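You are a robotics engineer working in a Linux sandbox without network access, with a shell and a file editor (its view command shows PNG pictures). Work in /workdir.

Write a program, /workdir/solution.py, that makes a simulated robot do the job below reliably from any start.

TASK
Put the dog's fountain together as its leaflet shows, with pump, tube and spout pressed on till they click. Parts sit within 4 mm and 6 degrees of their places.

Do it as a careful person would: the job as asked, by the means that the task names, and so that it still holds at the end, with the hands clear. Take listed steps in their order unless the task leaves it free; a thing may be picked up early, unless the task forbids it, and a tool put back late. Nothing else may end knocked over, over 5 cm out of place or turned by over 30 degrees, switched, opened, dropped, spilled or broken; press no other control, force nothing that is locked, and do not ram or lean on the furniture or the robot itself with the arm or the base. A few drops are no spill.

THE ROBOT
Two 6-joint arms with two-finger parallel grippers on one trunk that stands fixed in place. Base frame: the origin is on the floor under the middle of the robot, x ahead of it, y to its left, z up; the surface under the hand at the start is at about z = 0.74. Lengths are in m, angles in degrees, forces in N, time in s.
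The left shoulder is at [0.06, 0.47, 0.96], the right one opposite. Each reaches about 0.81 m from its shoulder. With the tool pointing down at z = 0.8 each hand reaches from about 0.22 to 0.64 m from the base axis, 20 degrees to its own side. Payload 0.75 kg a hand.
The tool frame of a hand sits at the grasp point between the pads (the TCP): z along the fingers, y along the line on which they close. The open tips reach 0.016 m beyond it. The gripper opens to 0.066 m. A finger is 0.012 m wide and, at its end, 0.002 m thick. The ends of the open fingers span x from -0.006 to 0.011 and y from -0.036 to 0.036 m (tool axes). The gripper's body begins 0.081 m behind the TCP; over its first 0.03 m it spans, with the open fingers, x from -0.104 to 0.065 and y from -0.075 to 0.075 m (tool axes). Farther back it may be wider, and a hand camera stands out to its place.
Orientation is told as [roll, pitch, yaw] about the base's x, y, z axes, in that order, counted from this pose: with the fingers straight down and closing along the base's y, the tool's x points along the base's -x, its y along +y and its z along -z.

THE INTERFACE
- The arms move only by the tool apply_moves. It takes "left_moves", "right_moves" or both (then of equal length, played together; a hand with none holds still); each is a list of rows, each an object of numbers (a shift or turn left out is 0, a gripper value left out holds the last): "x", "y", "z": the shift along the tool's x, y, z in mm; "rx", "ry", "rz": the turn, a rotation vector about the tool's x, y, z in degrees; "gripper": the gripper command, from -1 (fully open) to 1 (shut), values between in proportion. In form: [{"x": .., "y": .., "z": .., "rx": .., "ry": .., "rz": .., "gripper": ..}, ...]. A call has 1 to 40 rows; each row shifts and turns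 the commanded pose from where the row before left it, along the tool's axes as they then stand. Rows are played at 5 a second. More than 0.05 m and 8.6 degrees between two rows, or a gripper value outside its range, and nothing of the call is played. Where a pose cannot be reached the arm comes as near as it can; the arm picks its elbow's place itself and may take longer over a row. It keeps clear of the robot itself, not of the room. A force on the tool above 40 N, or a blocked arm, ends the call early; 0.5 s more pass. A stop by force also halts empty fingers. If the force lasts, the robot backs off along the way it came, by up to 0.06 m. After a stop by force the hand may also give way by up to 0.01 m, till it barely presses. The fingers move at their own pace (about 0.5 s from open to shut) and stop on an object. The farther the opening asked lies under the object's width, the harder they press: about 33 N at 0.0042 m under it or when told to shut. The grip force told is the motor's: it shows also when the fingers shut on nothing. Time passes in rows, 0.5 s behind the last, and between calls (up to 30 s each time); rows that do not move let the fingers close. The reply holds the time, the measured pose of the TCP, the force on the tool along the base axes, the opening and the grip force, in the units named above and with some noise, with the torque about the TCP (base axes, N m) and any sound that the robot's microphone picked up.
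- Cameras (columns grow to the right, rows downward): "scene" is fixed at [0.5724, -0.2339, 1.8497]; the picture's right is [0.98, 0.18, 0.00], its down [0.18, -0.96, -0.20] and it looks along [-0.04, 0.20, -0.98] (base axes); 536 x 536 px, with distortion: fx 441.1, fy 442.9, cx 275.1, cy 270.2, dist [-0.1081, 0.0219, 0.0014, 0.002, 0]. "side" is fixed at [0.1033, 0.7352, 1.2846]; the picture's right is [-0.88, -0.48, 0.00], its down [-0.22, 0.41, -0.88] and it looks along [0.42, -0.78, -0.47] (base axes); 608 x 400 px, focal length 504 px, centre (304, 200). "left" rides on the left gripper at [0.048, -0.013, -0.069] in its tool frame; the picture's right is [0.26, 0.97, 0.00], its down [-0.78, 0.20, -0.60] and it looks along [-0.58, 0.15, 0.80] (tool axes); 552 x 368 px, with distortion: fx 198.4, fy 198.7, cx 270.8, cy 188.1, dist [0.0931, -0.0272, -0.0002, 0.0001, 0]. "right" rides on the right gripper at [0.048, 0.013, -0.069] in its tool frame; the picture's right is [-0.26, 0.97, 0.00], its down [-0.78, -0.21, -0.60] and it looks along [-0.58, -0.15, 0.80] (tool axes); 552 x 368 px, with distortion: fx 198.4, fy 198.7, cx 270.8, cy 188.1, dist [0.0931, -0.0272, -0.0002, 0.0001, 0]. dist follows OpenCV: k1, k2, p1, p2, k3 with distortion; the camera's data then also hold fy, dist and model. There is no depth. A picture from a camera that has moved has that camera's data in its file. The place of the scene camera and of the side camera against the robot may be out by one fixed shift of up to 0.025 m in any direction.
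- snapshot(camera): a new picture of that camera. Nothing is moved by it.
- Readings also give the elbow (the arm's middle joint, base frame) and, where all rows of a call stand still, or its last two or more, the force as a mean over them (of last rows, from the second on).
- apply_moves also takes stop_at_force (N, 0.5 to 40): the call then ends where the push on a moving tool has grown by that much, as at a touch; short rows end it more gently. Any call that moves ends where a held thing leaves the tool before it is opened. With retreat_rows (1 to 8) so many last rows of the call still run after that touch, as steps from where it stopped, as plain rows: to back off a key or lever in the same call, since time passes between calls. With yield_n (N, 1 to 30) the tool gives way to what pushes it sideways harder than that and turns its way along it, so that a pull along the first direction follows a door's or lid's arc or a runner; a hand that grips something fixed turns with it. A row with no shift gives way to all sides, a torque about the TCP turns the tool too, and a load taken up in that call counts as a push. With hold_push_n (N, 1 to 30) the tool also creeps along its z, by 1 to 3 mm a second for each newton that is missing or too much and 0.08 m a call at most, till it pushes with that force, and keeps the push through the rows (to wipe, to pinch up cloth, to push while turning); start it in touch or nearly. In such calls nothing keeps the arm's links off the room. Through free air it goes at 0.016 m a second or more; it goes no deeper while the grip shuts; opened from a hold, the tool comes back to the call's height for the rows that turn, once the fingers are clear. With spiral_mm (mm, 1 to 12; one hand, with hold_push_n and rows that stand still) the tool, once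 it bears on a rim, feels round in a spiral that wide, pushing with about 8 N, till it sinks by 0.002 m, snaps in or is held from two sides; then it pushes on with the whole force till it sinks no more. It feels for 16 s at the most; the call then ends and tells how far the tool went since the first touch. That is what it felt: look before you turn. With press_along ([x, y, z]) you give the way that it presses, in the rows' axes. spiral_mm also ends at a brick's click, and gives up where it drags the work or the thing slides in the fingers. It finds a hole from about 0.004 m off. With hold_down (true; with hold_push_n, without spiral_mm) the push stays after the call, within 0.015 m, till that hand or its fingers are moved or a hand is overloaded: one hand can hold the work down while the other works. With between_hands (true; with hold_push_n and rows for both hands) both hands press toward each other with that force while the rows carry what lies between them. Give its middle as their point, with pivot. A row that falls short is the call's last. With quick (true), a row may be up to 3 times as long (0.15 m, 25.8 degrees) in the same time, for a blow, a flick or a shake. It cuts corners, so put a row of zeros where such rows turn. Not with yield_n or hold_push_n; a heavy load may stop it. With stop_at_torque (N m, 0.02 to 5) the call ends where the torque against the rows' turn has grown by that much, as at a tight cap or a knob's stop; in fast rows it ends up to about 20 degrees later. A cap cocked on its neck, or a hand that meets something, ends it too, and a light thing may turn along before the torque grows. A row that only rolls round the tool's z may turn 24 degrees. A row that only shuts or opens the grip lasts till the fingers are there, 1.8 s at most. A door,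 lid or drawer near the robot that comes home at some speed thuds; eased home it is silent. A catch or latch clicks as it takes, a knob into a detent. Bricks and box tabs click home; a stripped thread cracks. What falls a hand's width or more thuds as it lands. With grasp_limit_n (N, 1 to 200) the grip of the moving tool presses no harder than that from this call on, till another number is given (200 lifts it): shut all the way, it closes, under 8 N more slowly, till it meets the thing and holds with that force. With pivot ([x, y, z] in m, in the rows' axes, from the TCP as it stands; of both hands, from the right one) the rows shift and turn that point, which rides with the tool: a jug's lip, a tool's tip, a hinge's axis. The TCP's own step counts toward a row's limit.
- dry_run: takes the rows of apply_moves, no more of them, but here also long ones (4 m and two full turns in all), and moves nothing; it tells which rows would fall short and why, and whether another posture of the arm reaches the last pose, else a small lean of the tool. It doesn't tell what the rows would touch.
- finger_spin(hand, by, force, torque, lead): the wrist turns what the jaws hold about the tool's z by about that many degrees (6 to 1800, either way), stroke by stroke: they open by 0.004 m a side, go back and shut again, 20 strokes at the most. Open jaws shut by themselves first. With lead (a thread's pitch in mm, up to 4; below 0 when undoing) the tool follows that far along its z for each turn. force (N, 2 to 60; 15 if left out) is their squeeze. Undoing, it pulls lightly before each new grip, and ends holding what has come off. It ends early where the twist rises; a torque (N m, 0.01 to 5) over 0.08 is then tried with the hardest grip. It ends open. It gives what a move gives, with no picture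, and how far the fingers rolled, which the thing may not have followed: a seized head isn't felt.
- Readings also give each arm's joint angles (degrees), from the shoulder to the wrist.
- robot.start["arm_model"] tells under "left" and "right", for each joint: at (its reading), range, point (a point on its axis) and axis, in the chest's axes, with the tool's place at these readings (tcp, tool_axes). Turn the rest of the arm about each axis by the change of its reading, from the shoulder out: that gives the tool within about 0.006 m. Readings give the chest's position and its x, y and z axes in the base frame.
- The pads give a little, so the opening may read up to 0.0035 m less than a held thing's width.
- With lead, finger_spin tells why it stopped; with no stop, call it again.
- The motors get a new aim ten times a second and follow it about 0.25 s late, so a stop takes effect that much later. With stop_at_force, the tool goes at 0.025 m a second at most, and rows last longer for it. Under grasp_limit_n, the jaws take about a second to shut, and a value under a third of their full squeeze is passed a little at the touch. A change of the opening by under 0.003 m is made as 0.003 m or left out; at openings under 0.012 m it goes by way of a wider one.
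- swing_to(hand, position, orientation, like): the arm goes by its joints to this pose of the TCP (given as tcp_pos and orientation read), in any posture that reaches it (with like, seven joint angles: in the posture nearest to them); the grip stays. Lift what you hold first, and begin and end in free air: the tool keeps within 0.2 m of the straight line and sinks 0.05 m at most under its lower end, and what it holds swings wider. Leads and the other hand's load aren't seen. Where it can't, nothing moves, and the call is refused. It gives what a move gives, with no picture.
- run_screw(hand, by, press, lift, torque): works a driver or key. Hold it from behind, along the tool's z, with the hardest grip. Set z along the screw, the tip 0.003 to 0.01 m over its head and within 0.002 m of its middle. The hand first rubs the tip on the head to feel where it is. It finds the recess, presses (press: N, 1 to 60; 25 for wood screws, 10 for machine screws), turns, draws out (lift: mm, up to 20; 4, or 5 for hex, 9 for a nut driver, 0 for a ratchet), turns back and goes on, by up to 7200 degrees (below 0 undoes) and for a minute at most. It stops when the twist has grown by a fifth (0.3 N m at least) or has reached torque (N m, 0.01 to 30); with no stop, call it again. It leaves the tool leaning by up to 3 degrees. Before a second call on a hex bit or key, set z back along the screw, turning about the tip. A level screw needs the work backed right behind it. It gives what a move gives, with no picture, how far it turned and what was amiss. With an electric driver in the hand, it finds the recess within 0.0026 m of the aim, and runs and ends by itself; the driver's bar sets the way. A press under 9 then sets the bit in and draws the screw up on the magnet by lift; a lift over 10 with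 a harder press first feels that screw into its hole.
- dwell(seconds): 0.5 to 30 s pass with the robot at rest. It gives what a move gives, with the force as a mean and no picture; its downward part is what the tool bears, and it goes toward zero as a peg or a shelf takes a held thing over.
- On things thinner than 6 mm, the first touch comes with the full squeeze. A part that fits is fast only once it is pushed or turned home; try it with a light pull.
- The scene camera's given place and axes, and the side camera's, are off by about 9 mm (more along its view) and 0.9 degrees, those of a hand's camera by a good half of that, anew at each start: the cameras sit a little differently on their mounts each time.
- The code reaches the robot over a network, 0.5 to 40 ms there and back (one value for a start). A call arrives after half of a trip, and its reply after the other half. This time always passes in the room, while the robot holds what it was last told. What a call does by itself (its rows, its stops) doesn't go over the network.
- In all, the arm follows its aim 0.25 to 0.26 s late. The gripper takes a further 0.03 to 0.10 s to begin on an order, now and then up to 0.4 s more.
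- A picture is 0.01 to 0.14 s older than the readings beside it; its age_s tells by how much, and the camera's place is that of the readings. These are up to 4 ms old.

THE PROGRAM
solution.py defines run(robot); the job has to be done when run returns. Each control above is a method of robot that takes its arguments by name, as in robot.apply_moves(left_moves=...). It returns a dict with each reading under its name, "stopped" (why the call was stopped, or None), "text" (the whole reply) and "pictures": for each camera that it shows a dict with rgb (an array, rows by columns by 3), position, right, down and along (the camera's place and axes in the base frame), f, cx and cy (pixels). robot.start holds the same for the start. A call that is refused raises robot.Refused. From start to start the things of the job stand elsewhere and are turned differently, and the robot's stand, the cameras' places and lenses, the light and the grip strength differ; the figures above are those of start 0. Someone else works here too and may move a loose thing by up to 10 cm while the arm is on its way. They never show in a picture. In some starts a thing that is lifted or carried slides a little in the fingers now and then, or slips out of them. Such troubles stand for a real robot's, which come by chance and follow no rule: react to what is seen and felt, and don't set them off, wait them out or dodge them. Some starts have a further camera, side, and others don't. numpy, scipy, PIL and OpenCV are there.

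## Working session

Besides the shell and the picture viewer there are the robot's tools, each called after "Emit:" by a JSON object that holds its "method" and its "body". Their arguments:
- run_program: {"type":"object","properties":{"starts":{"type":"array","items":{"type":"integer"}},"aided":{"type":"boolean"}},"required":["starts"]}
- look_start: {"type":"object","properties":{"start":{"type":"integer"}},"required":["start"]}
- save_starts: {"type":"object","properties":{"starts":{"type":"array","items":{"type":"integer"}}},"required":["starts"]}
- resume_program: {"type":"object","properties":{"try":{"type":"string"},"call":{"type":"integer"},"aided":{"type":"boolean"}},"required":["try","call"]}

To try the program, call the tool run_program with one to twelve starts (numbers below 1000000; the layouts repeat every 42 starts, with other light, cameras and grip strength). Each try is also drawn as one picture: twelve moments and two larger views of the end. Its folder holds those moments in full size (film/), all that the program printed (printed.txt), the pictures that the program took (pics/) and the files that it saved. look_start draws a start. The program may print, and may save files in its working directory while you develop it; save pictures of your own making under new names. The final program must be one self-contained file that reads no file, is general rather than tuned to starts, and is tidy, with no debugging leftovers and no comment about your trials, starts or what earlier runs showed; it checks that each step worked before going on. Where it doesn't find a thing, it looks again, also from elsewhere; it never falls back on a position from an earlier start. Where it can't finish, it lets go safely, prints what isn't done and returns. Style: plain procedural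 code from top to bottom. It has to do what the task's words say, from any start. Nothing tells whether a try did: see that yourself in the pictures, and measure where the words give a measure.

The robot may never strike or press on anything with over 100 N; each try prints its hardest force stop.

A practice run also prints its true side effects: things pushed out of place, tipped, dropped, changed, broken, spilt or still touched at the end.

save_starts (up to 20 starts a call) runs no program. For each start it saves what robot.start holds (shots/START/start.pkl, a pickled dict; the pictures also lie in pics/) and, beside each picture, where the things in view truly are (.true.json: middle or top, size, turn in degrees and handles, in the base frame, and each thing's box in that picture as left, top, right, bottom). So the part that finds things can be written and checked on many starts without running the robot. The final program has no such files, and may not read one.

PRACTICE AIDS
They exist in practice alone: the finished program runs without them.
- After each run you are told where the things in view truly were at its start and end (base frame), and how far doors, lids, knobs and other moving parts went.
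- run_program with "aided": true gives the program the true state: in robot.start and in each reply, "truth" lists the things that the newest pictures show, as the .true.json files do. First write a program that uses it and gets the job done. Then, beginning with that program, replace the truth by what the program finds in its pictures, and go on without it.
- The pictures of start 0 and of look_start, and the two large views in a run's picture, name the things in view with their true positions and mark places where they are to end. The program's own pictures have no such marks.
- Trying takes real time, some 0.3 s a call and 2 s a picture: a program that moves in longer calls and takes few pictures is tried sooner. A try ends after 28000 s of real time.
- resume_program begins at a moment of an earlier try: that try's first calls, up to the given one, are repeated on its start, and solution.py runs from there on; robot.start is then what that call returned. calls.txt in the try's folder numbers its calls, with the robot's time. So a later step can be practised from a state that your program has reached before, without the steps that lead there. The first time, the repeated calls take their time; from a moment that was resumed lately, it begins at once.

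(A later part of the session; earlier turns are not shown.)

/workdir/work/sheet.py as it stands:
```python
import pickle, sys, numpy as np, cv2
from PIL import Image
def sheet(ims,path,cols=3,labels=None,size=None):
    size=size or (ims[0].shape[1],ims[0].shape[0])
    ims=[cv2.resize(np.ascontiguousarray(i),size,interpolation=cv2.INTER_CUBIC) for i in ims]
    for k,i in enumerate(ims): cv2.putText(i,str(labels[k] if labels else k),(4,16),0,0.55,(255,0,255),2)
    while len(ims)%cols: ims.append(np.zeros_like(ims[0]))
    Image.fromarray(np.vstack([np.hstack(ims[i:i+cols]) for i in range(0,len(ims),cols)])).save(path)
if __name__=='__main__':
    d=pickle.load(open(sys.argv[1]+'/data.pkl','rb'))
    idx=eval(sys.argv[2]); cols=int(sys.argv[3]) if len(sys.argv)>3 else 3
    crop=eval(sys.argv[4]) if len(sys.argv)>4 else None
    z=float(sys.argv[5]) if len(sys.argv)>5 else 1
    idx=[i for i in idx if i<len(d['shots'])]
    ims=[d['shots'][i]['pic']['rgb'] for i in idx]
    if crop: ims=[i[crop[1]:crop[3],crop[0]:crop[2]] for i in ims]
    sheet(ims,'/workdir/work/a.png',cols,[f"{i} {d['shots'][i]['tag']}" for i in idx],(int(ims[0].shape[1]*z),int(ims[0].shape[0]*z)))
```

```bash
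cd /workdir/work; cat dbg.py show.py ed.py lib.py
```

```text
# dev wrapper: logs and records everything; never part of the final program
import lib
from lib import *
import functools, traceback
G=lib.__dict__
LOG=open('log.txt','w'); S=SimpleNamespace(n=0,shots=[],truth=None,depth=0,t=0,cur=None)
def out(*a): print(f'{S.n:4d}','  '*S.depth+' '.join(str(x) for x in a),file=LOG,flush=True)
class Proxy:
    def __init__(s,r): s.r=r; s.start=r.start
    def __getattr__(s,k):
        f=getattr(s.r,k)
        def g(**kw):
            o=f(**kw); S.n+=1; S.t=o.get('time_s',S.t)
            if o.get('stopped'): out('!!',o['stopped'][:150])
            for l in o['text'].splitlines():
                if l.startswith('heard'): out('**',l)
            S.truth=o.get('truth')
            if k=='snapshot':
                S.truth=o.get('truth'); c=kw['camera']
                S.cur=dict(n=S.n,cam=c,pic=o['pictures'][c],truth=S.truth,fits=[]); S.shots.append(S.cur)
            return o
        return g
def wrapf(name,pre=None,post=None,nest=True):
    f=G[name]
    def g(*a,**k):
        if pre: out(name,pre(*a,**k))
        S.depth+=nest
        try: r=f(*a,**k)
        finally: S.depth-=nest
        if post: 
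            t=post(r,*a,**k)
            if t is not None: out(name,t)
        return r
    G[name]=g
def lean_of(g): return np.arctan2(-g[2,0],-g[2,2])/DEG
def mm(v): return np.round(np.array(v)*1000,1)
def tr(name):
    if not S.truth: return ''
    B=[t for t in S.truth if 'basin' in t['name']]; r=''
    for t in S.truth:
        if true_pose(t)[0]==kind_of(name):
            if B and name!='basin' and np.hypot(*(np.array(t['centre'])-B[0]['centre'])[:2])<.09:
                d=about_z(-B[0]['yaw']*DEG)[:2,:2]@(np.array(t['centre'])-B[0]['centre'])[:2]
                r+=f" T{mm(d)} z{(t['foot_top_z'][0]-.75)*1000:.0f} t{t['tilt']:.0f}"+(f" y{wrap(t['yaw']-B[0]['yaw'],180):.0f}" if name in('tray','plate') else '')
            elif name in W.parts and np.hypot(*(np.array(t['centre'])-place_of(name)[:3,3])[:2])<.05: r+=f" T{mm(t['centre'])} t{t['tilt']:.0f}"
    return r
def p_sight(r,view,name,*a):
    if r: S.cur['fits'].append((name,r.pose,r.share,r.matched,r.surprise,shown_edges(view,name,r.pose)))
def p_look(r,hand,*wanted,**k):
    S.cur.update(q={h:W.arms[h].q.copy() for h in HANDS},w={h:W.arms[h].width for h in HANDS},tag=' '.join(wanted),mount=mount(hand),places={n:place_of(n) for n in W.parts},eye=tool_pose(hand)@mount(hand))
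    t=f'#{len(S.shots)-1} {hand[0]} {"ok" if r else "MISSING"} '
    for name,pose,sh,m,su,_ in S.cur['fits']:
        if name in wanted or su>25:
            t+=f' {name[:4]}:{sh:.2f}/{m:.0f}/{su:.0f}'
            if name in wanted and name in W.parts: t+=str(mm((S.cur['eye']@pose)[:3,3]-place_of(name)[:3,3]))
        else: t+=' '+name[:2]
    for n in wanted:
        if n in W.parts and W.parts[n].base=='basin': t+=f' | off{mm(W.parts[n].pose[:3,3])} t{tilt_of(W.parts[n].pose)/DEG:.1f}'
        if n in W.parts and W.parts[n].base in HANDS: t+=f' | in{mm(apply(inverse(W.parts[n].pose),PINCH))} t{tilt_of(place_of(n))/DEG:.1f}'
        t+=tr(n)
    return t
def miss(hand,goal,point): return mm(apply(tool_pose(hand),point)-apply(goal,point))
wrapf('sight',post=p_sight,nest=False); wrapf('look',post=p_look,nest=False)
wrapf('find',post=lambda r,v,n: f'{n} {v.camera} '+(f'{r.share:.2f} {mm(place_of(n)[:3,3])} t{tilt_of(place_of(n))/DEG:.0f}'+tr(n) if r else 'NONE') if W.done or len(S.shots)>1 or not r else None)
wrapf('advance',pre=lambda n:f'{n} t={S.t:.0f} cpu={time.process_time():.0f}')
wrapf('pick_up',pre=lambda h,n,g:f'{h} {n} lean {lean_of(g):.0f} at {mm(place_of(n)[:3,3])}',post=lambda r,h,n,g:f'w={W.arms[h].width*1000:.1f}')
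wrapf('set_down',pre=lambda h,n,s:f'{h} {n} {mm(s[0][:3,3])}')
wrapf('shift_basin',pre=lambda p:f'{p.hand} {mm(place_of("basin")[:2,3])} -> {mm(p.target[:2,3])} r{gap_between(p.target,place_of("basin"))[1]/DEG:.0f}',post=lambda r,p:f'missed by {np.array(gap_between(p.target,place_of("basin")))/[MM,DEG]}')
wrapf('insert',pre=lambda h,n,s:f'{h} {n} d={distance_from(h,place_of("basin")[:3,3]):.3f}')
wrapf('settle',post=lambda r,h,g,p,*a:None if r and len(a)<3 else f'{r} {miss(h,g,p)} yaw {yaw_of(tool_pose(h)@inverse(g))/DEG:.1f} ang {gap_between(g,tool_pose(h))[1]/DEG:.1f}')
wrapf('sink',post=lambda r,h,g,p,f:None if f>0 and r<f+.002 else f'{miss(h,g,p)} F{W.arms[h].force}')
wrapf('press_home',post=lambda r,h,n,s,c:f'{r} {miss(h,aim(n,s),W.parts[n].pose[:3,3])} F{W.arms[h].force} cmd {S.force}')
_bd=G['bear_down']; S.force=0
def bd(h,g,p,f,*a): S.force=f; return _bd(h,g,p,f,*a)
G['bear_down']=bd
def _print(*a): out('>>',*a); print(*a)
G['print']=_print
def run(robot):
    t0=time.time()
    try: G['run'](Proxy(robot))
    except Exception: out(traceback.format_exc()); raise
    finally:
        out(f'end t={S.t:.0f} real={time.time()-t0:.0f} cpu={time.process_time():.0f}'); pickle.dump(S.shots,open('data.pkl','wb'))
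# usage: show.py RUN:idx,idx RUN:idx ... [cols] [zoom=1] ; draws the fits of logged pictures into a.png
from lib import *
def show(items,cols=3,size=(460,306),crop=None,fits=True):
    ims=[];lab=[]
    for run,idx in items:
        D=pickle.load(open(glob.glob(f'/workdir/runs/{run}')[0]+'/data.pkl','rb'))
        for i in idx:
            d=D[i]; W.arms={h:SimpleNamespace(q=np.zeros(6),width=d.get('w',{}).get(h,.066),mount=d.get('mount',np.eye(4)),error=np.zeros(15)) for h in HANDS}
            v=view_from(d['cam'] if 'mount' in d else 'scene',d['pic'])
            im=draw(v,[(f[5],f[1],None) for f in d['fits']] if fits else [],2)
            if crop: im=im[2*crop[1]:2*crop[3],2*crop[0]:2*crop[2]]
            ims.append(im); lab.append(f"{run[-7:]} #{i} {d.get('tag','')}")
    sheet(ims,'/workdir/work/a.png',cols,lab,size)
if __name__=='__main__':
    items=[(a.split(':')[0],eval('['+a.split(':')[1]+']')) for a in sys.argv[1:] if ':' in a]
    kw=eval('dict('+','.join(a for a in sys.argv[1:] if '=' in a)+')'); show(items,**kw)
def sub(f,*pairs):
    import glob
    p=glob.glob(f'/workdir/work/src/{f}*.py')[0] if len(f)<=3 else '/workdir/work/'+f
    s=open(p).read()
    for a,b in zip(pairs[::2],pairs[1::2]):
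        assert s.count(a)==1,(f,s.count(a),a[:70])
        s=s.replace(a,b)
    open(p,'w').write(s)
def fn(f,name,new):
    "replace a whole top-level function"
    import glob,re
    p=glob.glob(f'/workdir/work/src/{f}*.py')[0]; s=open(p).read()
    m=re.search(r'^def '+name+r'\(.*?(?=^\S|\Z)',s,re.S|re.M); assert m,name
    s=s[:m.start()]+(new.strip('\n')+'\n\n\n' if new.strip() else '')+s[m.end():]
    open(p,'w').write(s.rstrip('\n')+'\n')
# dev: load production sources into this namespace
import sys, pickle, glob, time, os
sys.path.insert(0,'/workdir/work')
for _f in sorted(glob.glob('/workdir/work/src/p*.py')): exec(compile(open(_f).read(),_f,'exec'))
np.set_printoptions(precision=1,suppress=True,linewidth=200)
from sheet import sheet
W=world
TRUE={'basin':'basin','pump':'pump','ring':'ring','tube':'tube','tray':'tray','filter':'carbon','plate':'plate','cap':'cap','board':'board'}
def true_pose(t):
    k=[k for k,v in TRUE.items() if v in t['name']]
    if not k: return None,None
    k=k[0]; p=np.array(t['centre'],float); p[2]=t['foot_top_z'][0] if k!='board' else .75
    if t['tilt'] and k!='board': p[2]=t['centre'][2]-SHAPES[k].height/2
    yaw=t['yaw']*DEG if SHAPES[k].core.any() else 0
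    if k=='board': yaw=wrap(yaw+np.pi/2,np.pi)
    return k,pose_of(p,about_z(yaw))
def draw(view,items,z=2,gamma=.7):
    im=cv2.resize((255*(view.rgb/255.).clip(0,1)**gamma).astype(np.uint8),None,fx=z,fy=z,interpolation=cv2.INTER_CUBIC)
    for edges,pose,col in items:
        if not len(edges): continue
        px,n,_=trace(view,edges,pose); off,clear=nearest_edges(view,px,n,edges[:,3],2); cov=view.covered[pixel_indices(view,px)]
        for (u,v),o,c,h in zip((px+.5)*z-.5,off,clear,cov):
            if not h: cv2.circle(im,(int(u*16),int(v*16)),int(7+4*z),col or ((0,255,0) if c>.5 and abs(o)<.8 else (255,0,0)),-1,cv2.LINE_AA,4)
    return im
def around(view,im,name,pose,z,size=235):
    f=SHAPES[kind_of(name)]; V=apply(pose,[0,0,f.height/2]); u,v=project(view,V)*z; r=int(z*view.focal[0]*(max(f.half.max(),f.height/2)*1.25+.008)/np.linalg.norm(V))
    return cv2.resize(cv2.getRectSubPix(im,(2*r,2*r),(float(u),float(v))),(size,size),interpolation=cv2.INTER_AREA)
```

```bash
cd /workdir/runs; for s in 5 11 1; do echo "=== $s"; awk '/advance ring/{f=1} f{print}' 028_start$s/log.txt | head -42 | cut -c1-210; done
```

```text
=== 5
  88 advance ring t=137 cpu=18
  88   pick_up right ring lean 5 at [ 365.7 -218.   749.7]
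  92     look #22 r ok  pl ring:0.87/89/0[-0.  -0.1 -0.1] ba tr ca T[ 365. -211.  761.] t0
  94     look #23 r ok  ring:0.86/88/0[-0.1 -0.1 -0. ] pl ba ca T[ 365. -211.  761.] t0
 100     !! stopped in row 1 (right hand): the held thing left the tool; the commanded pose is now the measured one
 105     look #24 r ok  ring:0.70/67/13[ 1.5  0.9 -2.2] pl ca tu | in[ 0.2  0.1 18.1] t2.9 T[ 374. -202.  875.] t3
 105   pick_up w=50.5
 105   insert right ring d=0.576
 108     look #25 r ok  basi:0.80/86/0[ 0.1  0.5 -0.2] ring:0.63/60/4[ 0.8  0.7 -1.8] pu tr ca | in[-0.1 -0.  18.5] t1.3 T[1.4 1.7] z81 t1 T[355.  29. 787.] t0
 110     look #26 r ok  ba ring:0.64/61/5[ 1.   0.9 -1.9] pu tr ca | in[-0.3 -0.1 18.7] t1.4 T[3.8 3.2] z54 t1
 122     settle False [1.4 1.  1.7] yaw -0.1 ang 1.3
 132     sink [ 2.   2.1 10.4] F[-11.1 -19.    7.9]
 133     !! stopped in row 3 (right hand): the held thing left the tool; the commanded pose is now the measured one
 135     look #27 r MISSING  ba tr ca | in[-0.3 -0.1 18.7] t1.6 T[3.3 5.4] z8 t30
 143     settle True [-0.2  0.2  0.6] yaw 0.2 ang 0.7
 147     sink [ 2.4  4.3 25.1] F[-1.6 -4.1  6.9]
 151     look #28 r MISSING  ba ring:0.80/65/26[ 0.6  0.7 14.8] tr ca | off[ 0. -0. 11.] t0.0 T[2.3 5.6] z9 t29
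 151 >> While fitting the ring: the ring is not in its seat.
 153 find ring scene NONE
 155 find ring left NONE
 157 find ring left NONE
 159 find ring left 0.48 [471.7  63.8 748.5] t15 T[2.3 5.6] z9 t29
 161 look #33 l MISSING  ba tr pl pu T[2.3 5.6] z9 t29
 163 look #34 l MISSING  ba tr ca T[2.3 5.6] z9 t29
 165 find ring scene NONE
 167 find ring left NONE
 169 find ring left NONE
 171 find ring left NONE
 173 find ring left NONE
 176 find ring right 0.66 [498.9  38.3 750. ] t0 T[2.3 5.6] z9 t29
 179 look #41 l MISSING  ba tr pl T[2.3 5.6] z9 t29
 181 look #42 l MISSING  ba tr pl ca T[2.3 5.6] z9 t29
 183 find ring scene NONE
 185 find ring left NONE
 187 find ring left NONE
 189 find ring left NONE
 191 find ring left NONE
 194 find ring right 0.60 [480.6 113.1 750. ] t0 T[2.3 5.6] z9 t29
 197 look #49 l MISSING  ba tr pu T[2.3 5.6] z9 t29
 199 look #50 l MISSING  ba tr fi ca T[2.3 5.6] z9 t29
 201 find ring scene NONE
 203 find ring left NONE
=== 11
  89 advance ring t=135 cpu=20
  89   pick_up left ring lean 10 at [293.3  33.3 749.7]
  93     look #22 l ok  ring:0.88/90/1[ 0.4 -0.1 -0.3] pl pu tu ca T[295.  35. 761.] t0
  96     look #23 l ok  ring:0.83/84/0[0.1 0.1 0.1] pl tu ca T[295.  35. 761.] t0
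 105     look #24 l ok  ring:0.69/54/5[ 1.  -1.4 -1.9] ba pl pu ca tu | in[-0.6  0.7 15.1] t1.4 T[300.  31. 869.] t1
 105   pick_up w=50.3
 105   insert left ring d=0.583
 108     look #25 l ok  basi:0.68/69/2[-0.7  0.1 -0.2] ring:0.60/47/2[ 0.9 -0.3 -1.2] tr | in[-0.7  0.8 15.3] t0.1 T[1.4 2.5] z71 t0 T[489.  78. 787.] t0
 110     look #26 l ok  ba ring:0.56/44/2[ 0.8 -0.2 -1.1] tr pu | in[-0.8  0.9 15.5] t0.0 T[0.4 2.2] z45 t0
 111     settle True [-0.2  0.3 -0.8] yaw -0.2 ang 0.5
 116       !! stopped in row 2 (left hand): the held thing left the tool; the commanded pose is now the measured one
 120     sink [ 3.4 -2.8 18.5] F[-9.4  9.3  1.3]
 122     look #27 l ok  ba ring:0.71/40/9[-0.1  0.   0.2] tr pu | in[-3.6  4.7  4.7] t1.1 T[ 8.1 -2.9] z72 t4
 132     settle True [-0.1 -0.5  1.1] yaw -0.0 ang 0.2
 141     sink [ 2.2 -0.9  8.4] F[-7.6  6.4  7.7]
 145     look #28 l ok  ba tr ring:0.76/61/26[-1.2  0.5  2.5] ring:0.74/60/11[-1.1  0.2  2.5] | off[-2.8  0.9 19.6] t12.7 T[-0.3  1. ] z15 t12
 145 >> While fitting the ring: the ring does not sit right.
 148 advance ring t=198 cpu=23
 148   shift_basin left [488.1  74.3] -> [318.1 104.3] r0
 151     look #30 l ok  basi:0.70/46/4[-0.6 -1.3 -0.1] tr ri pu T[489.  78. 787.] t0
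 155     look #31 l ok  basi:0.53/31/1[-1.   0.  -0.3] tr ri pu T[489.  78. 787.] t0
 175     look #32 l ok  basi:0.55/35/16[ 0.1 -0.1  0.1] tr fi se T[339. 107. 787.] t0
 175   shift_basin missed by [18.4 18. ]
 177 find ring scene NONE
 179 look #34 l MISSING  ba tr pl T[-0.9  1.1] z15 t11
 181 look #35 l MISSING  ba tr pl T[-0.9  1.1] z15 t11
 183 find ring scene NONE
 185 find ring left NONE
 187 find ring left NONE
 189 find ring left 0.67 [460.6  10.7 750. ] t0 T[-0.9  1.1] z15 t11
 191 look #40 l MISSING  ba tr pl ca T[-0.9  1.1] z15 t11
 193 look #41 l MISSING  ba tr pl T[-0.9  1.1] z15 t11
 195 find ring scene NONE
 197 find ring left NONE
 199 find ring left NONE
 201 find ring left 0.64 [456.6 144.9 750. ] t0 T[-0.9  1.1] z15 t11
 203 look #46 l MISSING  ba tr T[-0.9  1.1] z15 t11
 205 look #47 l MISSING  ba tr T[-0.9  1.1] z15 t11
 207 find ring scene NONE
 209 find ring left NONE
 211 find ring left NONE
 213 find ring left NONE
=== 1
  99 advance ring t=146 cpu=19
  99   pick_up right ring lean 10 at [ 537.6 -198.8  750.3]
 103     look #21 r ok  ba ring:0.81/82/1[-0.1 -0.3  0.2] tr pu T[ 535. -191.  761.] t0
 106     look #22 r ok  ring:0.75/79/0[-0.  -0.4  0.2] ba T[ 535. -191.  761.] t0
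 111     !! stopped in row 1 (right hand): the held thing left the tool; the commanded pose is now the measured one
 116     look #23 r ok  ring:0.74/60/4[ 0.2  0.4 -0.2] ba tr tu | in[-0.3 -0.9 17. ] t5.7 T[ 547. -185.  886.] t4
 116   pick_up w=49.9
 116   insert right ring d=0.601
 119     look #24 r ok  basi:0.71/50/4[ 0.  -0.4 -0.1] ring:0.66/54/0[ 0.2  0.1 -0.2] pu | in[-0.2 -0.9 17. ] t1.7 T[-3.2  2.5] z85 t2 T[489. -46. 787.] t0
 121     look #25 r ok  ba ring:0.62/51/0[ 0.3  0.1 -0.4] pu | in[-0.2 -0.9 17. ] t1.8 T[-1.4  1.7] z59 t2
 133     settle False [1.5 1.4 4.1] yaw -0.1 ang 1.7
 147     sink [3.  1.9 7.9] F[-13.2 -13.1   6.4]
 148     !! stopped in row 3 (right hand): the held thing left the tool; the commanded pose is now the measured one
 150     look #26 r MISSING  ba pu | in[-0.1 -0.9 17.1] t1.8 T[ 5.4 19.5] z5 t53
 162     settle False [1. 1. 3.] yaw -0.1 ang 1.4
 169     sink [ 2.6  3.4 18.4] F[-7.3 -6.2  5.7]
 173     look #27 r MISSING  ba tr | off[ 0.  0. 11.] t0.0 T[-5.5 22.1] z6 t54
 173 >> While fitting the ring: the ring is not in its seat.
 175 find ring scene NONE
 177 find ring left NONE
 179 find ring left NONE
 181 find ring left 0.69 [ 639.4 -182.7  747.3] t0 T[-5.5 22.1] z6 t54
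 184 look #32 r MISSING  pl ba T[-5.5 22.1] z6 t54
 186 look #33 r MISSING  ba pu T[-5.5 22.1] z6 t54
 188 find ring scene NONE
 190 find ring left NONE
 192 find ring left NONE
 194 find ring left 0.50 [ 555.  -221.9  745.2] t19 T[-5.5 22.1] z6 t54
 197 look #38 r MISSING  pl ba pu T[-5.5 22.1] z6 t54
 199 look #39 r MISSING  pl ba tr tu T[-5.5 22.1] z6 t54
 201 find ring scene NONE
 203 find ring left NONE
 205 find ring left NONE
 207 find ring left 0.48 [560.4   6.2 749.8] t21 T[-5.5 22.1] z6 t54
 209 look #44 l MISSING  ba tr T[-5.5 22.1] z6 t54
 211 look #45 l MISSING  ba tr T[-5.5 22.1] z6 t54
 213 find ring scene NONE
 215 find ring left NONE
 217 find ring left NONE
 219 find ring left NONE
 221 find ring left NONE
 224 find ring right 0.68 [557.9 112.6 747.2] t17 T[-5.5 22.1] z6 t54
```

```bash
cd /workdir/runs; for s in 3 8 12; do echo "=== $s"; awk '/advance ring/{f=1} f{print}' 028_start$s/log.txt | head -36 | cut -c1-210; done
```

```text
=== 3
  72 advance ring t=110 cpu=16
  72   pick_up right ring lean -0 at [ 359.6 -211.4  750.1]
  76     look #17 r ok  ring:0.83/84/0[-0.   0.   0.4] pl ba ca T[ 358. -219.  761.] t0
  78     look #18 r ok  ring:0.83/86/1[-0.2  0.   0.4] pl T[ 358. -219.  761.] t0
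  84     !! stopped in row 1 (right hand): the held thing left the tool; the commanded pose is now the measured one
  89     look #19 r ok  ring:0.67/63/41[ 0.2  0.1 -0.6] ring:0.68/65/8[ 0.7  0.4 -1.3] pl ba ca tr | in[-0.7 -0.3 24.4] t4.5 T[ 373. -206.  876.] t3
  89   pick_up w=49.3
  89   set_down right ring [378. -56. 750.]
  92     look #20 r ok  ring:0.68/65/1[ 0.3  0.2 -0.7] ba pl tu pu | in[-1.  -0.5 24.9] t1.6 T[380. -60. 795.] t1
  95     sink [ 3.6  3.8 29.6] F[-5.  -5.6  2.3]
  99     look #21 r ok  ba pl ring:0.80/79/1[-0.1 -0.1  0.6] tr pu tu fi T[379. -65. 761.] t0
 101 advance ring t=149 cpu=22
 101   pick_up left ring lean 10 at [379.5 -56.5 750. ]
 105     look #23 l ok  ring:0.87/88/2[-0.   0.2  0.8] pl ca tu T[379. -65. 761.] t0
 111     look #24 l ok  ring:0.88/90/3[-0.3 -0.3  1. ] pl ca tu T[379. -65. 761.] t0
 118     !! stopped in row 1 (left hand): the held thing left the tool; the commanded pose is now the measured one
 123     look #25 l ok  ring:0.75/64/0[-0.1  0.2  0.4] ba pl ca | in[-0.5 -0.2 16.7] t5.7 T[390. -69. 895.] t5
 123   pick_up w=50.0
 123   insert left ring d=0.551
 126     look #26 l ok  basi:0.78/88/2[-0.9  0.1  0. ] ring:0.68/58/0[-0.1  0.1  0.2] tr pl pu | in[-0.5 -0.2 16.6] t1.3 T[0.1 1. ] z84 t1 T[471.  90. 787.] t0
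 128     look #27 l ok  ba ring:0.69/59/0[-0.1  0.   0.1] tr pu pl | in[-0.5 -0.1 16.7] t1.5 T[0.1 1. ] z58 t1
 138     settle True [-0.3 -0.1  0.8] yaw 0.1 ang 0.3
 149     sink [ 1.  -0.7 -5. ] F[-6.5  4.   1.4]
 153     look #28 l MISSING  ba tr pl | off[-0.  0. 11.] t0.0 T[-14.8  17.1] z6 t54
 153 >> While fitting the ring: the ring is not in its seat.
 156 find ring scene NONE
 158 find ring left NONE
 160 find ring left NONE
 162 find ring left 0.66 [629.4  -7.2 740.5] t19 T[-14.8  17.1] z6 t54
 165 look #33 r MISSING  pl ba T[-14.8  17.1] z6 t54
 167 look #34 r MISSING  pl ba tr T[-14.8  17.1] z6 t54
 169 find ring scene NONE
 171 find ring left NONE
 173 find ring left NONE
 175 find ring left 0.59 [626.7  67.9 746.4] t23 T[-14.8  17.1] z6 t54
 177 look #39 l MISSING  ba tr pl T[-14.8  17.1] z6 t54
=== 8
  95 advance ring t=148 cpu=25
  95   pick_up left ring lean 10 at [379.   84.  749.9]
  99     look #23 l ok  ba ring:0.82/83/47[ 0.3 -0.1 -0.6] ring:0.82/84/1[ 0.2 -0.1 -0.4] tr se pu T[373.  77. 761.] t0
 101     look #24 l ok  ba ring:0.74/75/1[-0.3  0.1  0.3] se pu T[373.  77. 761.] t0
 106     !! stopped in row 5 (left hand): the held thing left the tool; the commanded pose is now the measured one
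 109     look #25 l ok  ring:0.61/51/6[ 1.1 -0.3 -1.7] ba tr se ca tu | in[-1.1  0.3 16.5] t3.1 T[380.  70. 878.] t4
 109   pick_up w=50.2
 109   insert left ring d=0.606
 112     look #26 l ok  basi:0.71/73/3[-0.5 -0.2 -1.2] ring:0.55/43/2[ 1.  -0.3 -1.3] tr pu | in[-1.4  0.4 16.8] t0.9 T[ 2.1 -0.7] z83 t1 T[514.  62. 787.] t0
 114     look #27 l ok  ba ring:0.51/40/2[ 0.8 -0.1 -1.2] tr pu | in[-1.5  0.5 17. ] t0.7 T[ 0.2 -1. ] z57 t0
 123     settle True [ 0.2 -0.2  0.5] yaw -0.1 ang 0.5
 126       !! stopped in row 2 (left hand): the held thing left the tool; the commanded pose is now the measured one
 133     sink [ 5.8 -1.1 14.9] F[0.6 0.  2.9]
 135     look #28 l ok  ba ring:0.65/35/5[-0.5  0.1  0.5] tr | in[-4.5  1.3  9.6] t8.7 T[ 3.4 -2.5] z59 t10
 146     settle True [-0.   0.3  1.2] yaw 0.0 ang 0.5
 163     sink [ 3.1 -1.3  0.1] F[-2.   1.5  6.2]
 167     look #29 l ok  ba ring:0.69/52/16[-1.5  0.3  2.3] tr | off[ 2.5 -0.8 22.8] t13.9 T[-1.1  0.8] z15 t15
 167 >> While fitting the ring: the ring does not sit right.
 170 advance ring t=228 cpu=29
 170   shift_basin left [517.2  72.9] -> [357.2  32.9] r15
 173     look #31 l ok  basi:0.71/57/1[ 0.2 -0.1 -0.4] ri pu tube:0.74/57/27 T[514.  62. 787.] t0
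 176     look #32 l ok  basi:0.59/29/24[ 3.4  1.7 -1.1] pl ca tu T[514.  62. 787.] t0
 196     look #33 l ok  basi:0.65/48/1[-0.5  0.2  0.8] pl T[344.  26. 787.] t0
 196   shift_basin missed by [8.6 3.2]
 198 find ring scene NONE
 200 look #35 l MISSING  ba tr pl ca tu T[-0.7  2.1] z14 t14
 202 look #36 l MISSING  ba tr se T[-0.7  2.1] z14 t14
 204 find ring scene NONE
 206 find ring left NONE
 208 find ring left NONE
 210 find ring left 0.61 [475.  -48.8 747.8] t27 T[-0.7  2.1] z14 t14
 213 look #41 r MISSING  ba pl tr T[-0.7  2.1] z14 t14
 215 look #42 r MISSING  ba tr tu se fi T[-0.7  2.1] z14 t14
 217 find ring scene NONE
 219 find ring left NONE
 221 find ring left NONE
=== 12
  92 advance ring t=149 cpu=22
  92   pick_up left ring lean 5 at [386.3 -10.1 750.2]
  96     look #23 l ok  ring:0.89/90/0[0.  0.1 0.3] pl pu tu T[389. -13. 761.] t0
  99     look #24 l ok  ring:0.88/91/1[-0.1 -0.   0.8] pl tu T[389. -13. 761.] t0
 111     !! stopped in row 1 (left hand): the held thing left the tool; the commanded pose is now the measured one
 114     look #25 l ok  ring:0.79/67/1[ 0.4 -0.4 -0.6] ba pl pu tu | in[-0.8  0.7 15.7] t4.2 T[394. -24. 883.] t3
 114   pick_up w=50.3
 114   insert left ring d=0.551
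 117     look #26 l ok  basi:0.76/70/1[ 0.1  0.2 -0.5] ring:0.69/59/0[-0.  -0.  -0.1] tr pu pl | in[-0.8  0.7 15.7] t1.4 T[-3.1  2.8] z84 t1 T[477. 104. 787.] t0
 119     look #27 l ok  ba ring:0.70/60/0[ 0.1 -0.  -0.1] tr pu pl | in[-0.8  0.7 15.8] t1.5 T[-2.5  1.9] z57 t1
 131     settle False [ 1.4 -0.7  1.8] yaw 0.0 ang 1.1
 147     sink [ 0.7 -0.7 -3.2] F[-11.6   9.4   5.5]
 151     look #28 l ok  ba tr ring:0.77/51/1[ 0.1 -0.1 -0.2] pu pl | off[ 0.1  0.4 10.8] t2.8 T[0. 0.] z11 t0
 154 advance tube t=217 cpu=25
 154   pick_up left tube lean 25 at [390.8 -95.1 750.2]
 157     look #30 l ok  pl ca tube:0.82/61/1[-0.3  0.  -0.1] T[393. -98. 788.] t0
 162     look #31 l ok  pl ca tube:0.79/60/1[-0.1  0.5 -0.6] T[393. -98. 788.] t0
 184     settle False [ 0.6 -2.2  1.5] yaw -0.4 ang 1.3
 188     look #32 l ok  pl tube:0.79/40/1[-0.1  0.3  0.4] ca | in[ 0.5 -1.5 43.3] t2.8 T[ 398. -107.  908.] t3
 188   pick_up w=14.3
 188   insert left tube d=0.551
 191     look #33 l ok  basi:0.92/82/0[-0.2  0.3 -0.3] tr ri tube:0.77/39/0[-0.1  0.1  0.1] pu pl ca | in[ 0.5 -1.3 43.3] t0.9 T[-3.9  2.2] z102 t1 T[478. 104. 787.] t0
 193     look #34 l ok  ba tr ri pu tube:0.79/39/0[-0.   0.  -0.1] ca | in[ 0.5 -1.2 43.4] t0.8 T[2.5 1.7] z55 t1
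 201     settle True [ 0.2 -0.4  1. ] yaw 0.1 ang 0.2
 207     sink [ 2.1 -1.2  0.2] F[-9.1  8.9 10.4]
 211       ** heard: snap
 211     press_home True [-0.1 -0.4 -1.3] F[ 3.3 -1.8 15.2] cmd 18
 215     look #35 l ok  ba tr ri pl tube:0.89/61/0[-0.3  0.3  1.1] ca | off[-0.1  0.7 36. ] t0.3 T[0. 0.] z36 t0
 217 advance tray t=284 cpu=29
 217   shift_basin left [474.8 107.4] -> [414.8  17.4] r0
 221     look #37 l ok  basi:0.81/35/2[-0.5  0.4 -0.9] tr ri tu T[478. 104. 787.] t0
 224     look #38 l ok  basi:0.74/31/0[ 0.1 -0.   0.1] tr ri tu T[478. 104. 787.] t0
 244     look #39 l ok  basi:0.87/37/0[ 0.7 -0.1  0. ] tr ri pu tu T[421.  15. 787.] t0
 244   shift_basin missed by [4.6 1. ]
 247 advance tray t=318 cpu=30
 249   look #41 l ok  basi:0.85/73/1[-0.6  0.4  0.6] tr ri pl pu tu ca T[421.  15. 787.] t0
```

```bash
cd /workdir/work; python3 show.py 028_start5:25,26,27 028_start11:26,27,28 028_start12:26,27,28 cols=3 "crop=(130,90,420,330)" "size=(464,384)" fits=False; cat ../runs/028_start12/log.txt | sed -n '/advance tray t=318/,$p' | cut -c1-200
```

```text
 247 advance tray t=318 cpu=30
 249   look #41 l ok  basi:0.85/73/1[-0.6  0.4  0.6] tr ri pl pu tu ca T[421.  15. 787.] t0
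 249   pick_up left tray lean 5 at [594.6 248.1 749.2]
 253     look #42 l ok  tray:0.80/229/1[ 0.4 -0.1 -0.6] T[598. 243. 762.] t0
 259     look #43 l ok  tray:0.79/212/1[ 0.2  0.3 -0.1] T[598. 243. 762.] t0
 275     look #44 l ok  tray:0.78/195/0[ 0.  -0.  -0.1] | in[ 0.5 -0.  18.1] t0.3 T[601. 241. 906.] t0
 275   pick_up w=29.4
 275   insert left tray d=0.577
 278     look #45 l ok  tray:0.80/200/0[ 0.  0. -0.] ca | in[ 0.5 -0.  18.1] t0.9 T[ 1.6 -2.5] z132 t1 y1
 280     look #46 l ok  tray:0.79/198/0[ 0.  0. -0.] ca | in[ 0.5 -0.  18.1] t1.0 T[ 0.8 -3.1] z118 t1 y1
 290     settle True [ 0.3  0.3 -1.4] yaw -0.1 ang 0.2
 303     settle True [ 1.2 -0.6  1.4] yaw 0.1 ang 0.6
 314     sink [ 0.8 -1.5 -0.2] F[-11.1  14.7   6.2]
 318     look #47 l ok  tray:0.85/193/1[ 0.1 -0.  -0.1] ba pl tu ca | off[ 1.5 -0.2 46.2] t0.3 T[-1.4  0.3] z46 t0 y0
 321 advance first filter t=396 cpu=34
 321   pick_up left first filter lean -0 at [409.2 335.3 750.1]
 325     look #49 l ok  firs:0.93/75/2[ 0.2 -0.3 -1.3] T[413. 331. 757.] t0
 336     look #50 l ok  firs:0.93/74/1[ 0.3  0.1 -0.4] T[413. 331. 757.] t0
 350     settle False [ 0.2 -1.4  0.4] yaw 0.3 ang 0.4
 354     look #51 l ok  firs:0.91/59/0[-0.1  0.   0.1] se | in[-0.1  0.  14.5] t1.5 T[416. 324. 900.] t1
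 354   pick_up w=50.1
 354   insert left first filter d=0.577
 357     look #52 l ok  tray:0.85/157/1[ 0.2 -0.1 -0.8] firs:0.87/56/0[-0.1  0.   0.2] ba se pl tu | in[-0.1  0.  14.5] t0.8 T[57.6 -4.3] z111 t1 | off[ 1.4 -0.2 45.6] t0.1 T[-1.4  0.3] z46 t0 y0
 359     look #53 l ok  tr ba firs:0.89/57/0[-0.1  0.1  0.2] se pl tu | in[-0.1 -0.  14.4] t0.8 T[55.1 -5.9] z64 t1
 371     settle False [ 0.1  1.  -2.7] yaw 0.2 ang 0.3
 376     sink [ 0.8 -0.5 -0.6] F[-4.4  6.5  9.4]
 380     look #54 l ok  tr ba firs:0.77/57/1[ 0.1 -0.1 -0.2] se pl tu | off[-54.7   0.1  51.1] t0.5 T[54.1 -0.7] z50 t0
 383 advance second filter t=461 cpu=37
 383   pick_up left second filter lean 15 at [361.8 174.7 749.9]
 387     look #56 l ok  tr ba seco:0.93/74/0[-0.  -0.1 -0.6] tu T[54.1 -0.7] z50 t0 T[365. 171. 757.] t0
 390     look #57 l ok  seco:0.90/72/0[ 0.  -0.1  0.3] tr ba tu T[54.1 -0.7] z50 t0 T[365. 171. 757.] t0
 397     look #58 l ok  seco:0.80/51/0[ 0. -0. -0.] tr ba fi pl tu | in[-0.1 -0.6 13.5] t1.3 T[54.1 -0.7] z50 t0 T[366. 167. 901.] t1
 397   pick_up w=50.3
 397   insert left second filter d=0.577
 400     look #59 l ok  tray:0.92/99/0[-0.1 -0.3 -0.3] ba seco:0.73/47/0[ 0.  0. -0.] pl ca | in[-0.1 -0.6 13.5] t0.7 T[54.1 -0.7] z50 t0 T[-53.8  -1.6] z110 t1 | off[ 1.3 -0.4 45.3] t0.3 T[-1.4  0.3]
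 402     look #60 l ok  tr ba seco:0.66/42/0[-0.   0.1  0. ] tu pl | in[-0.1 -0.6 13.5] t1.1 T[54.1 -0.7] z50 t0 T[-53.8  -1.6] z62 t1
 408     settle True [0.3 0.1 0.8] yaw -0.1 ang 0.2
 413     sink [ 0.9 -1.3 -0.2] F[-5.3  7.8  6.5]
 417     look #61 l ok  tr ba seco:0.84/62/1[ 0.2 -0.2 -0.5] pl | off[57.7 -0.7 51.5] t0.4 T[54.1 -0.7] z50 t0 T[-58.5   0.2] z50 t0
 420 advance plate t=503 cpu=40
 422   look #63 r ok  tray:0.86/110/2[ 0.2 -0.4 -0.3] ba fi se tu | off[ 1.3 -0.4 45.3] t0.3 T[-1.4  0.3] z46 t0 y0
 422   pick_up right plate lean 10 at [ 609.9 -267.1  750. ]
 426     look #64 r ok  plat:0.80/142/1[ 0.4 -0.1 -0.6] T[ 610. -272.  762.] t0
 429     look #65 r ok  plat:0.75/119/0[ 0.1  0.1 -0.2] T[ 610. -272.  762.] t0
 437     look #66 r MISSING  | in[-0.1  0.3 22.8] t0.5 T[ 608. -272.  903.] t0
 437   pick_up w=31.2
 437   insert right plate d=0.607
 440     look #67 r ok  plat:0.60/84/0[ 0.1  0.1 -0.2] | in[ 0.4  0.4 23. ] t0.7 T[0. 0.] z135 t0 y0
 442     look #68 r ok  plat:0.60/85/0[ 0.   0.1 -0.1] | in[ 0.3  0.5 23.1] t0.6 T[-1.4  0.3] z117 t0 y0
 454     settle False [-1.2 -1.9 -1.9] yaw 0.1 ang 0.6
 459     settle True [ 0.8 -0.1  1.1] yaw 0.1 ang 0.2
 464     sink [0.8 0.6 0.3] F[-0.3  0.2  9.6]
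 468     look #69 r ok  plat:0.81/143/0[0. 0. 0.] tu | off[-0.1  0.6 68.5] t0.3 T[-0.3 -1.4] z68 t0 y0
 470 advance cap t=559 cpu=43
 470   pick_up right cap lean 15 at [ 421.9 -225.8  750.1]
 474     look #71 r ok  cap:0.84/42/1[-0.   0.4 -0.5] T[ 422. -229.  763.] t0
 476     look #72 r ok  cap:0.85/44/1[-0.   0.4 -0.4] T[ 422. -229.  763.] t0
 492     look #73 r ok  cap:0.84/33/0[ 0.4  0.3 -0.6] pl ba | in[-0.1 -0.1 21.2] t0.8 T[ 424. -225.  912.] t1
 492   pick_up w=39.9
 492   insert right cap d=0.607
 494     look #74 r ok  plat:0.81/136/0[0.  0.1 0.4] cap:0.83/32/0[ 0.3  0.3 -0.5] | in[-0.2 -0.  21.2] t0.0 T[0.8 0.5] z162 t0 | off[-0.   0.7 68. ] t0.3 T[-0.3 -1.4] z68 t0 y0
 496     look #75 r ok  pl cap:0.86/34/0[ 0.2  0.2 -0.4] | in[-0.2 -0.  21.3] t0.3 T[0.8 0.5] z121 t0
 497     settle True [0.2 0.2 0.8] yaw -0.1 ang 0.2
 503     sink [ 0.4  1.1 -0.5] F[-10.  -13.3   7.7]
 507       ** heard: snap
 507     press_home True [-0.3 -0.3 -1.8] F[-1.8 -2.8 18.4] cmd 18
 511     look #76 r ok  pl cap:0.85/42/0[ 0.3  0.4 -1.1] | off[ -0.2  -0.3 100.9] t0.3 T[0. 0.] z100 t0
 512 >> The fountain is put together.
 512 end t=607 real=1053 cpu=45
```

View /workdir/work/a.png

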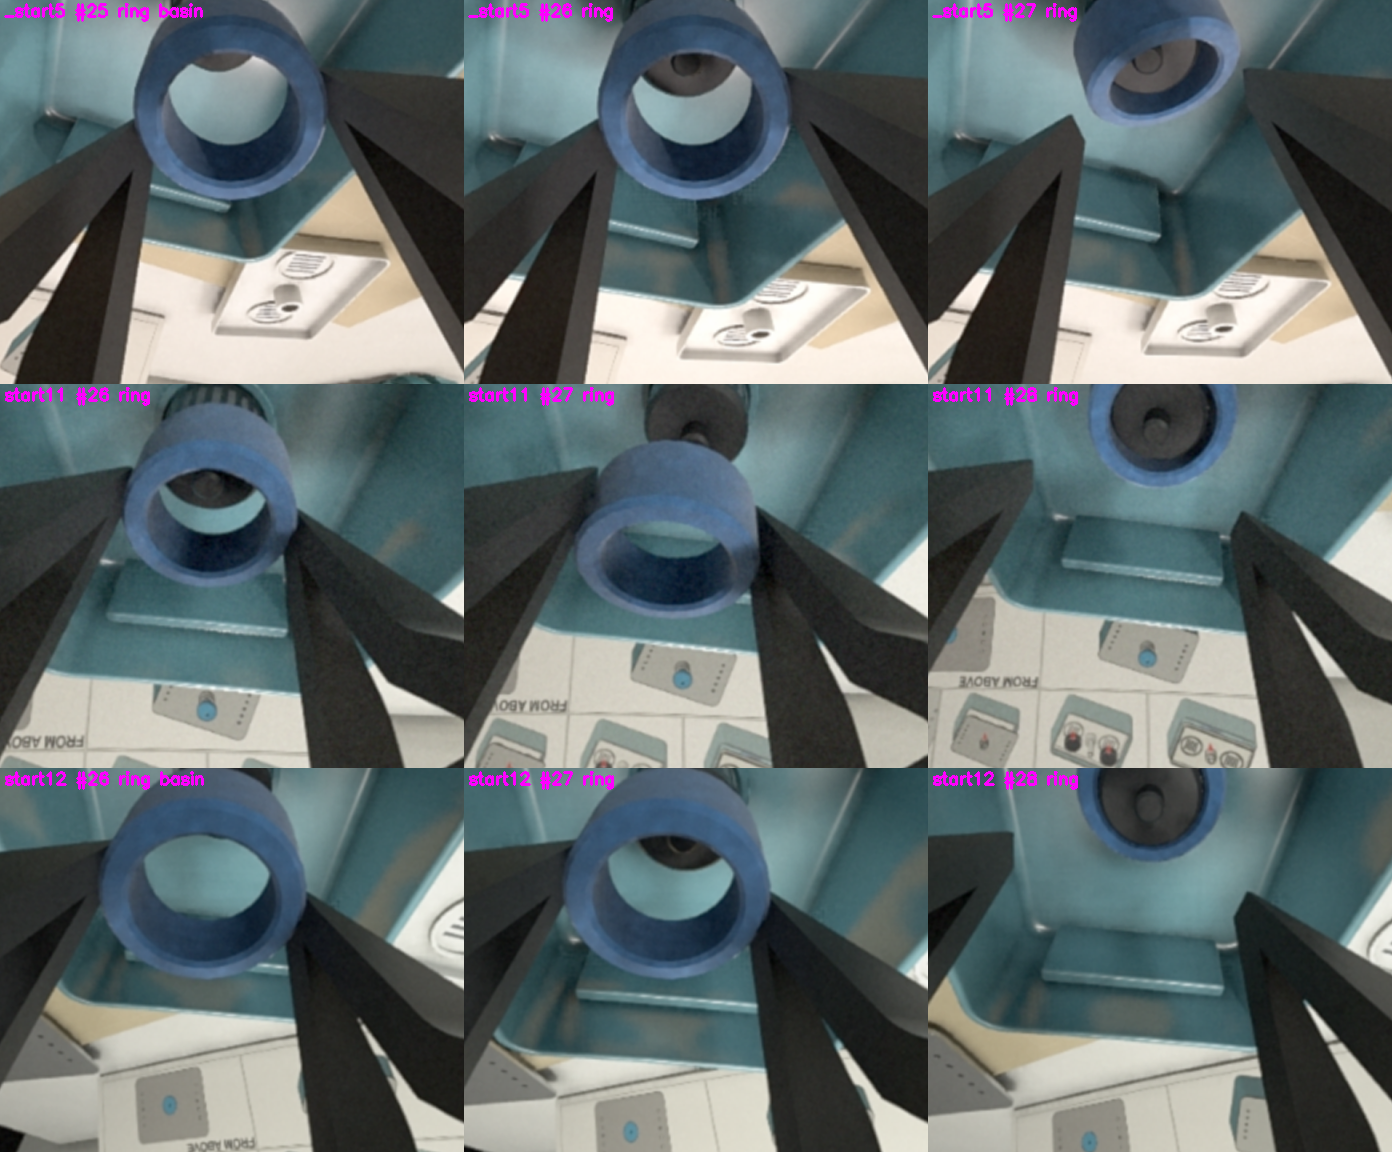

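```bash
cd /workdir/runs/028_start1; ls; sed -n '120,126p' calls.txt | cut -c1-400; wc calls.txt; ls /workdir/runs | tr '\n' ' '; nproc; free -g | head -2
```

```text
calls.txt
data.pkl
film
film.png
log.txt
pics
printed.txt
solution.py
120 173.9 s apply_moves
121 173.9 s snapshot
122 175.2 s apply_moves
123 176.1 s apply_moves
124 177.1 s apply_moves
125 178.0 s apply_moves
126 178.9 s apply_moves
 383 1532 8630 calls.txt
003_start22 004_start0 005_start0 006_start11 006_start3 007_start10 007_start11 008_start10 009_start10 009_start11 010_start10 011_start10 012_start10 012_start11 012_start12 013_start11 014_start11 015_start11 016_start11 017_start11 018_start11 019_start11 020_start11 021_start11 022_start11 023_start1 023_start13 023_start16 023_start17 023_start19 023_start2 023_start22 023_start27 023_start28 023_start6 023_start7 023_start9 024_start10 024_start5 025_start10 025_start11 025_start5 026_start10 026_start5 027_start13 027_start5 028_start1 028_start11 028_start12 028_start3 028_start5 028_start8 2
               total        used        free      shared  buff/cache   available
Mem:               3           0           3           0           0           3
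```

```bash
cd /workdir/runs; grep -h "settle" 028_*/log.txt 025_*/log.txt | awk '{$1="";print}' | cut -c1-80 | sort | awk '{print}' | head -70
```

```text
 settle False [ 0.1 1. -2.7] yaw 0.2 ang 0.3
 settle False [ 0.2 -1.4 0.4] yaw 0.3 ang 0.4
 settle False [ 0.2 -3.7 -1.1] yaw 0.0 ang 0.3
 settle False [ 0.3 -0.8 0.7] yaw -0.0 ang 1.0
 settle False [ 0.3 -2.8 -0. ] yaw 0.3 ang 0.8
 settle False [ 0.4 -1.1 0.5] yaw -0.2 ang 0.6
 settle False [ 0.6 -2.2 1.5] yaw -0.4 ang 1.3
 settle False [ 1.4 -0.7 1.8] yaw 0.0 ang 1.1
 settle False [ 1.4 -4.4 -0.6] yaw -0.2 ang 1.0
 settle False [-0.1 -0.7 0.9] yaw 0.2 ang 0.5
 settle False [-0.6 -1.2 -0.4] yaw 0.1 ang 0.2
 settle False [-1.2 -1.9 -1.9] yaw 0.1 ang 0.6
 settle False [-1.2 0.4 -0.9] yaw 0.1 ang 0.7
 settle False [0.3 0.3 1.3] yaw -0.0 ang 0.5
 settle False [1. 1. 3.] yaw -0.1 ang 1.4
 settle False [1.4 1. 1.7] yaw -0.1 ang 1.3
 settle False [1.5 1.4 4.1] yaw -0.1 ang 1.7
 settle True [ 0. -0. -0.4] yaw -0.3 ang 0.3
 settle True [ 0. -0.4 1.8] yaw -0.1 ang 0.2
 settle True [ 0. -0.5 0.8] yaw -0.1 ang 0.7
 settle True [ 0.1 -0. 1.1] yaw 0.2 ang 0.2
 settle True [ 0.1 -0.3 0.8] yaw -0.2 ang 0.3
 settle True [ 0.2 -0.2 0.5] yaw -0.1 ang 0.5
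 settle True [ 0.2 -0.4 0.8] yaw -0.0 ang 0.2
 settle True [ 0.2 -0.4 1. ] yaw 0.1 ang 0.2
 settle True [ 0.3 0.3 -1.4] yaw -0.1 ang 0.2
 settle True [ 0.4 -0.1 -1.4] yaw -0.3 ang 0.4
 settle True [ 0.8 -0.1 1.1] yaw 0.1 ang 0.2
 settle True [ 1.1 -0.7 1.8] yaw -0.0 ang 0.5
 settle True [ 1.2 -0.6 1.4] yaw 0.1 ang 0.6
 settle True [-0. -0.1 0.7] yaw 0.1 ang 0.7
 settle True [-0. 0.3 1.2] yaw 0.0 ang 0.5
 settle True [-0.1 -0. -0.4] yaw -0.1 ang 0.4
 settle True [-0.1 -0.5 1.1] yaw -0.0 ang 0.2
 settle True [-0.2 0.2 0.6] yaw 0.2 ang 0.7
 settle True [-0.2 0.3 -0.8] yaw -0.2 ang 0.5
 settle True [-0.2 0.4 0.9] yaw -0.1 ang 1.5
 settle True [-0.3 -0.1 -0.4] yaw 0.0 ang 0.3
 settle True [-0.3 -0.1 0.8] yaw 0.1 ang 0.3
 settle True [-0.4 -0.2 -1.3] yaw -0.2 ang 0.3
 settle True [-0.4 0.1 1.1] yaw 0.1 ang 0.1
 settle True [-0.5 -0. -0.5] yaw -0.3 ang 0.6
 settle True [0.2 0.2 0.8] yaw -0.1 ang 0.2
 settle True [0.3 0.1 0.8] yaw -0.1 ang 0.2
 settle True [1. 0.9 1.1] yaw -0.1 ang 0.6
```

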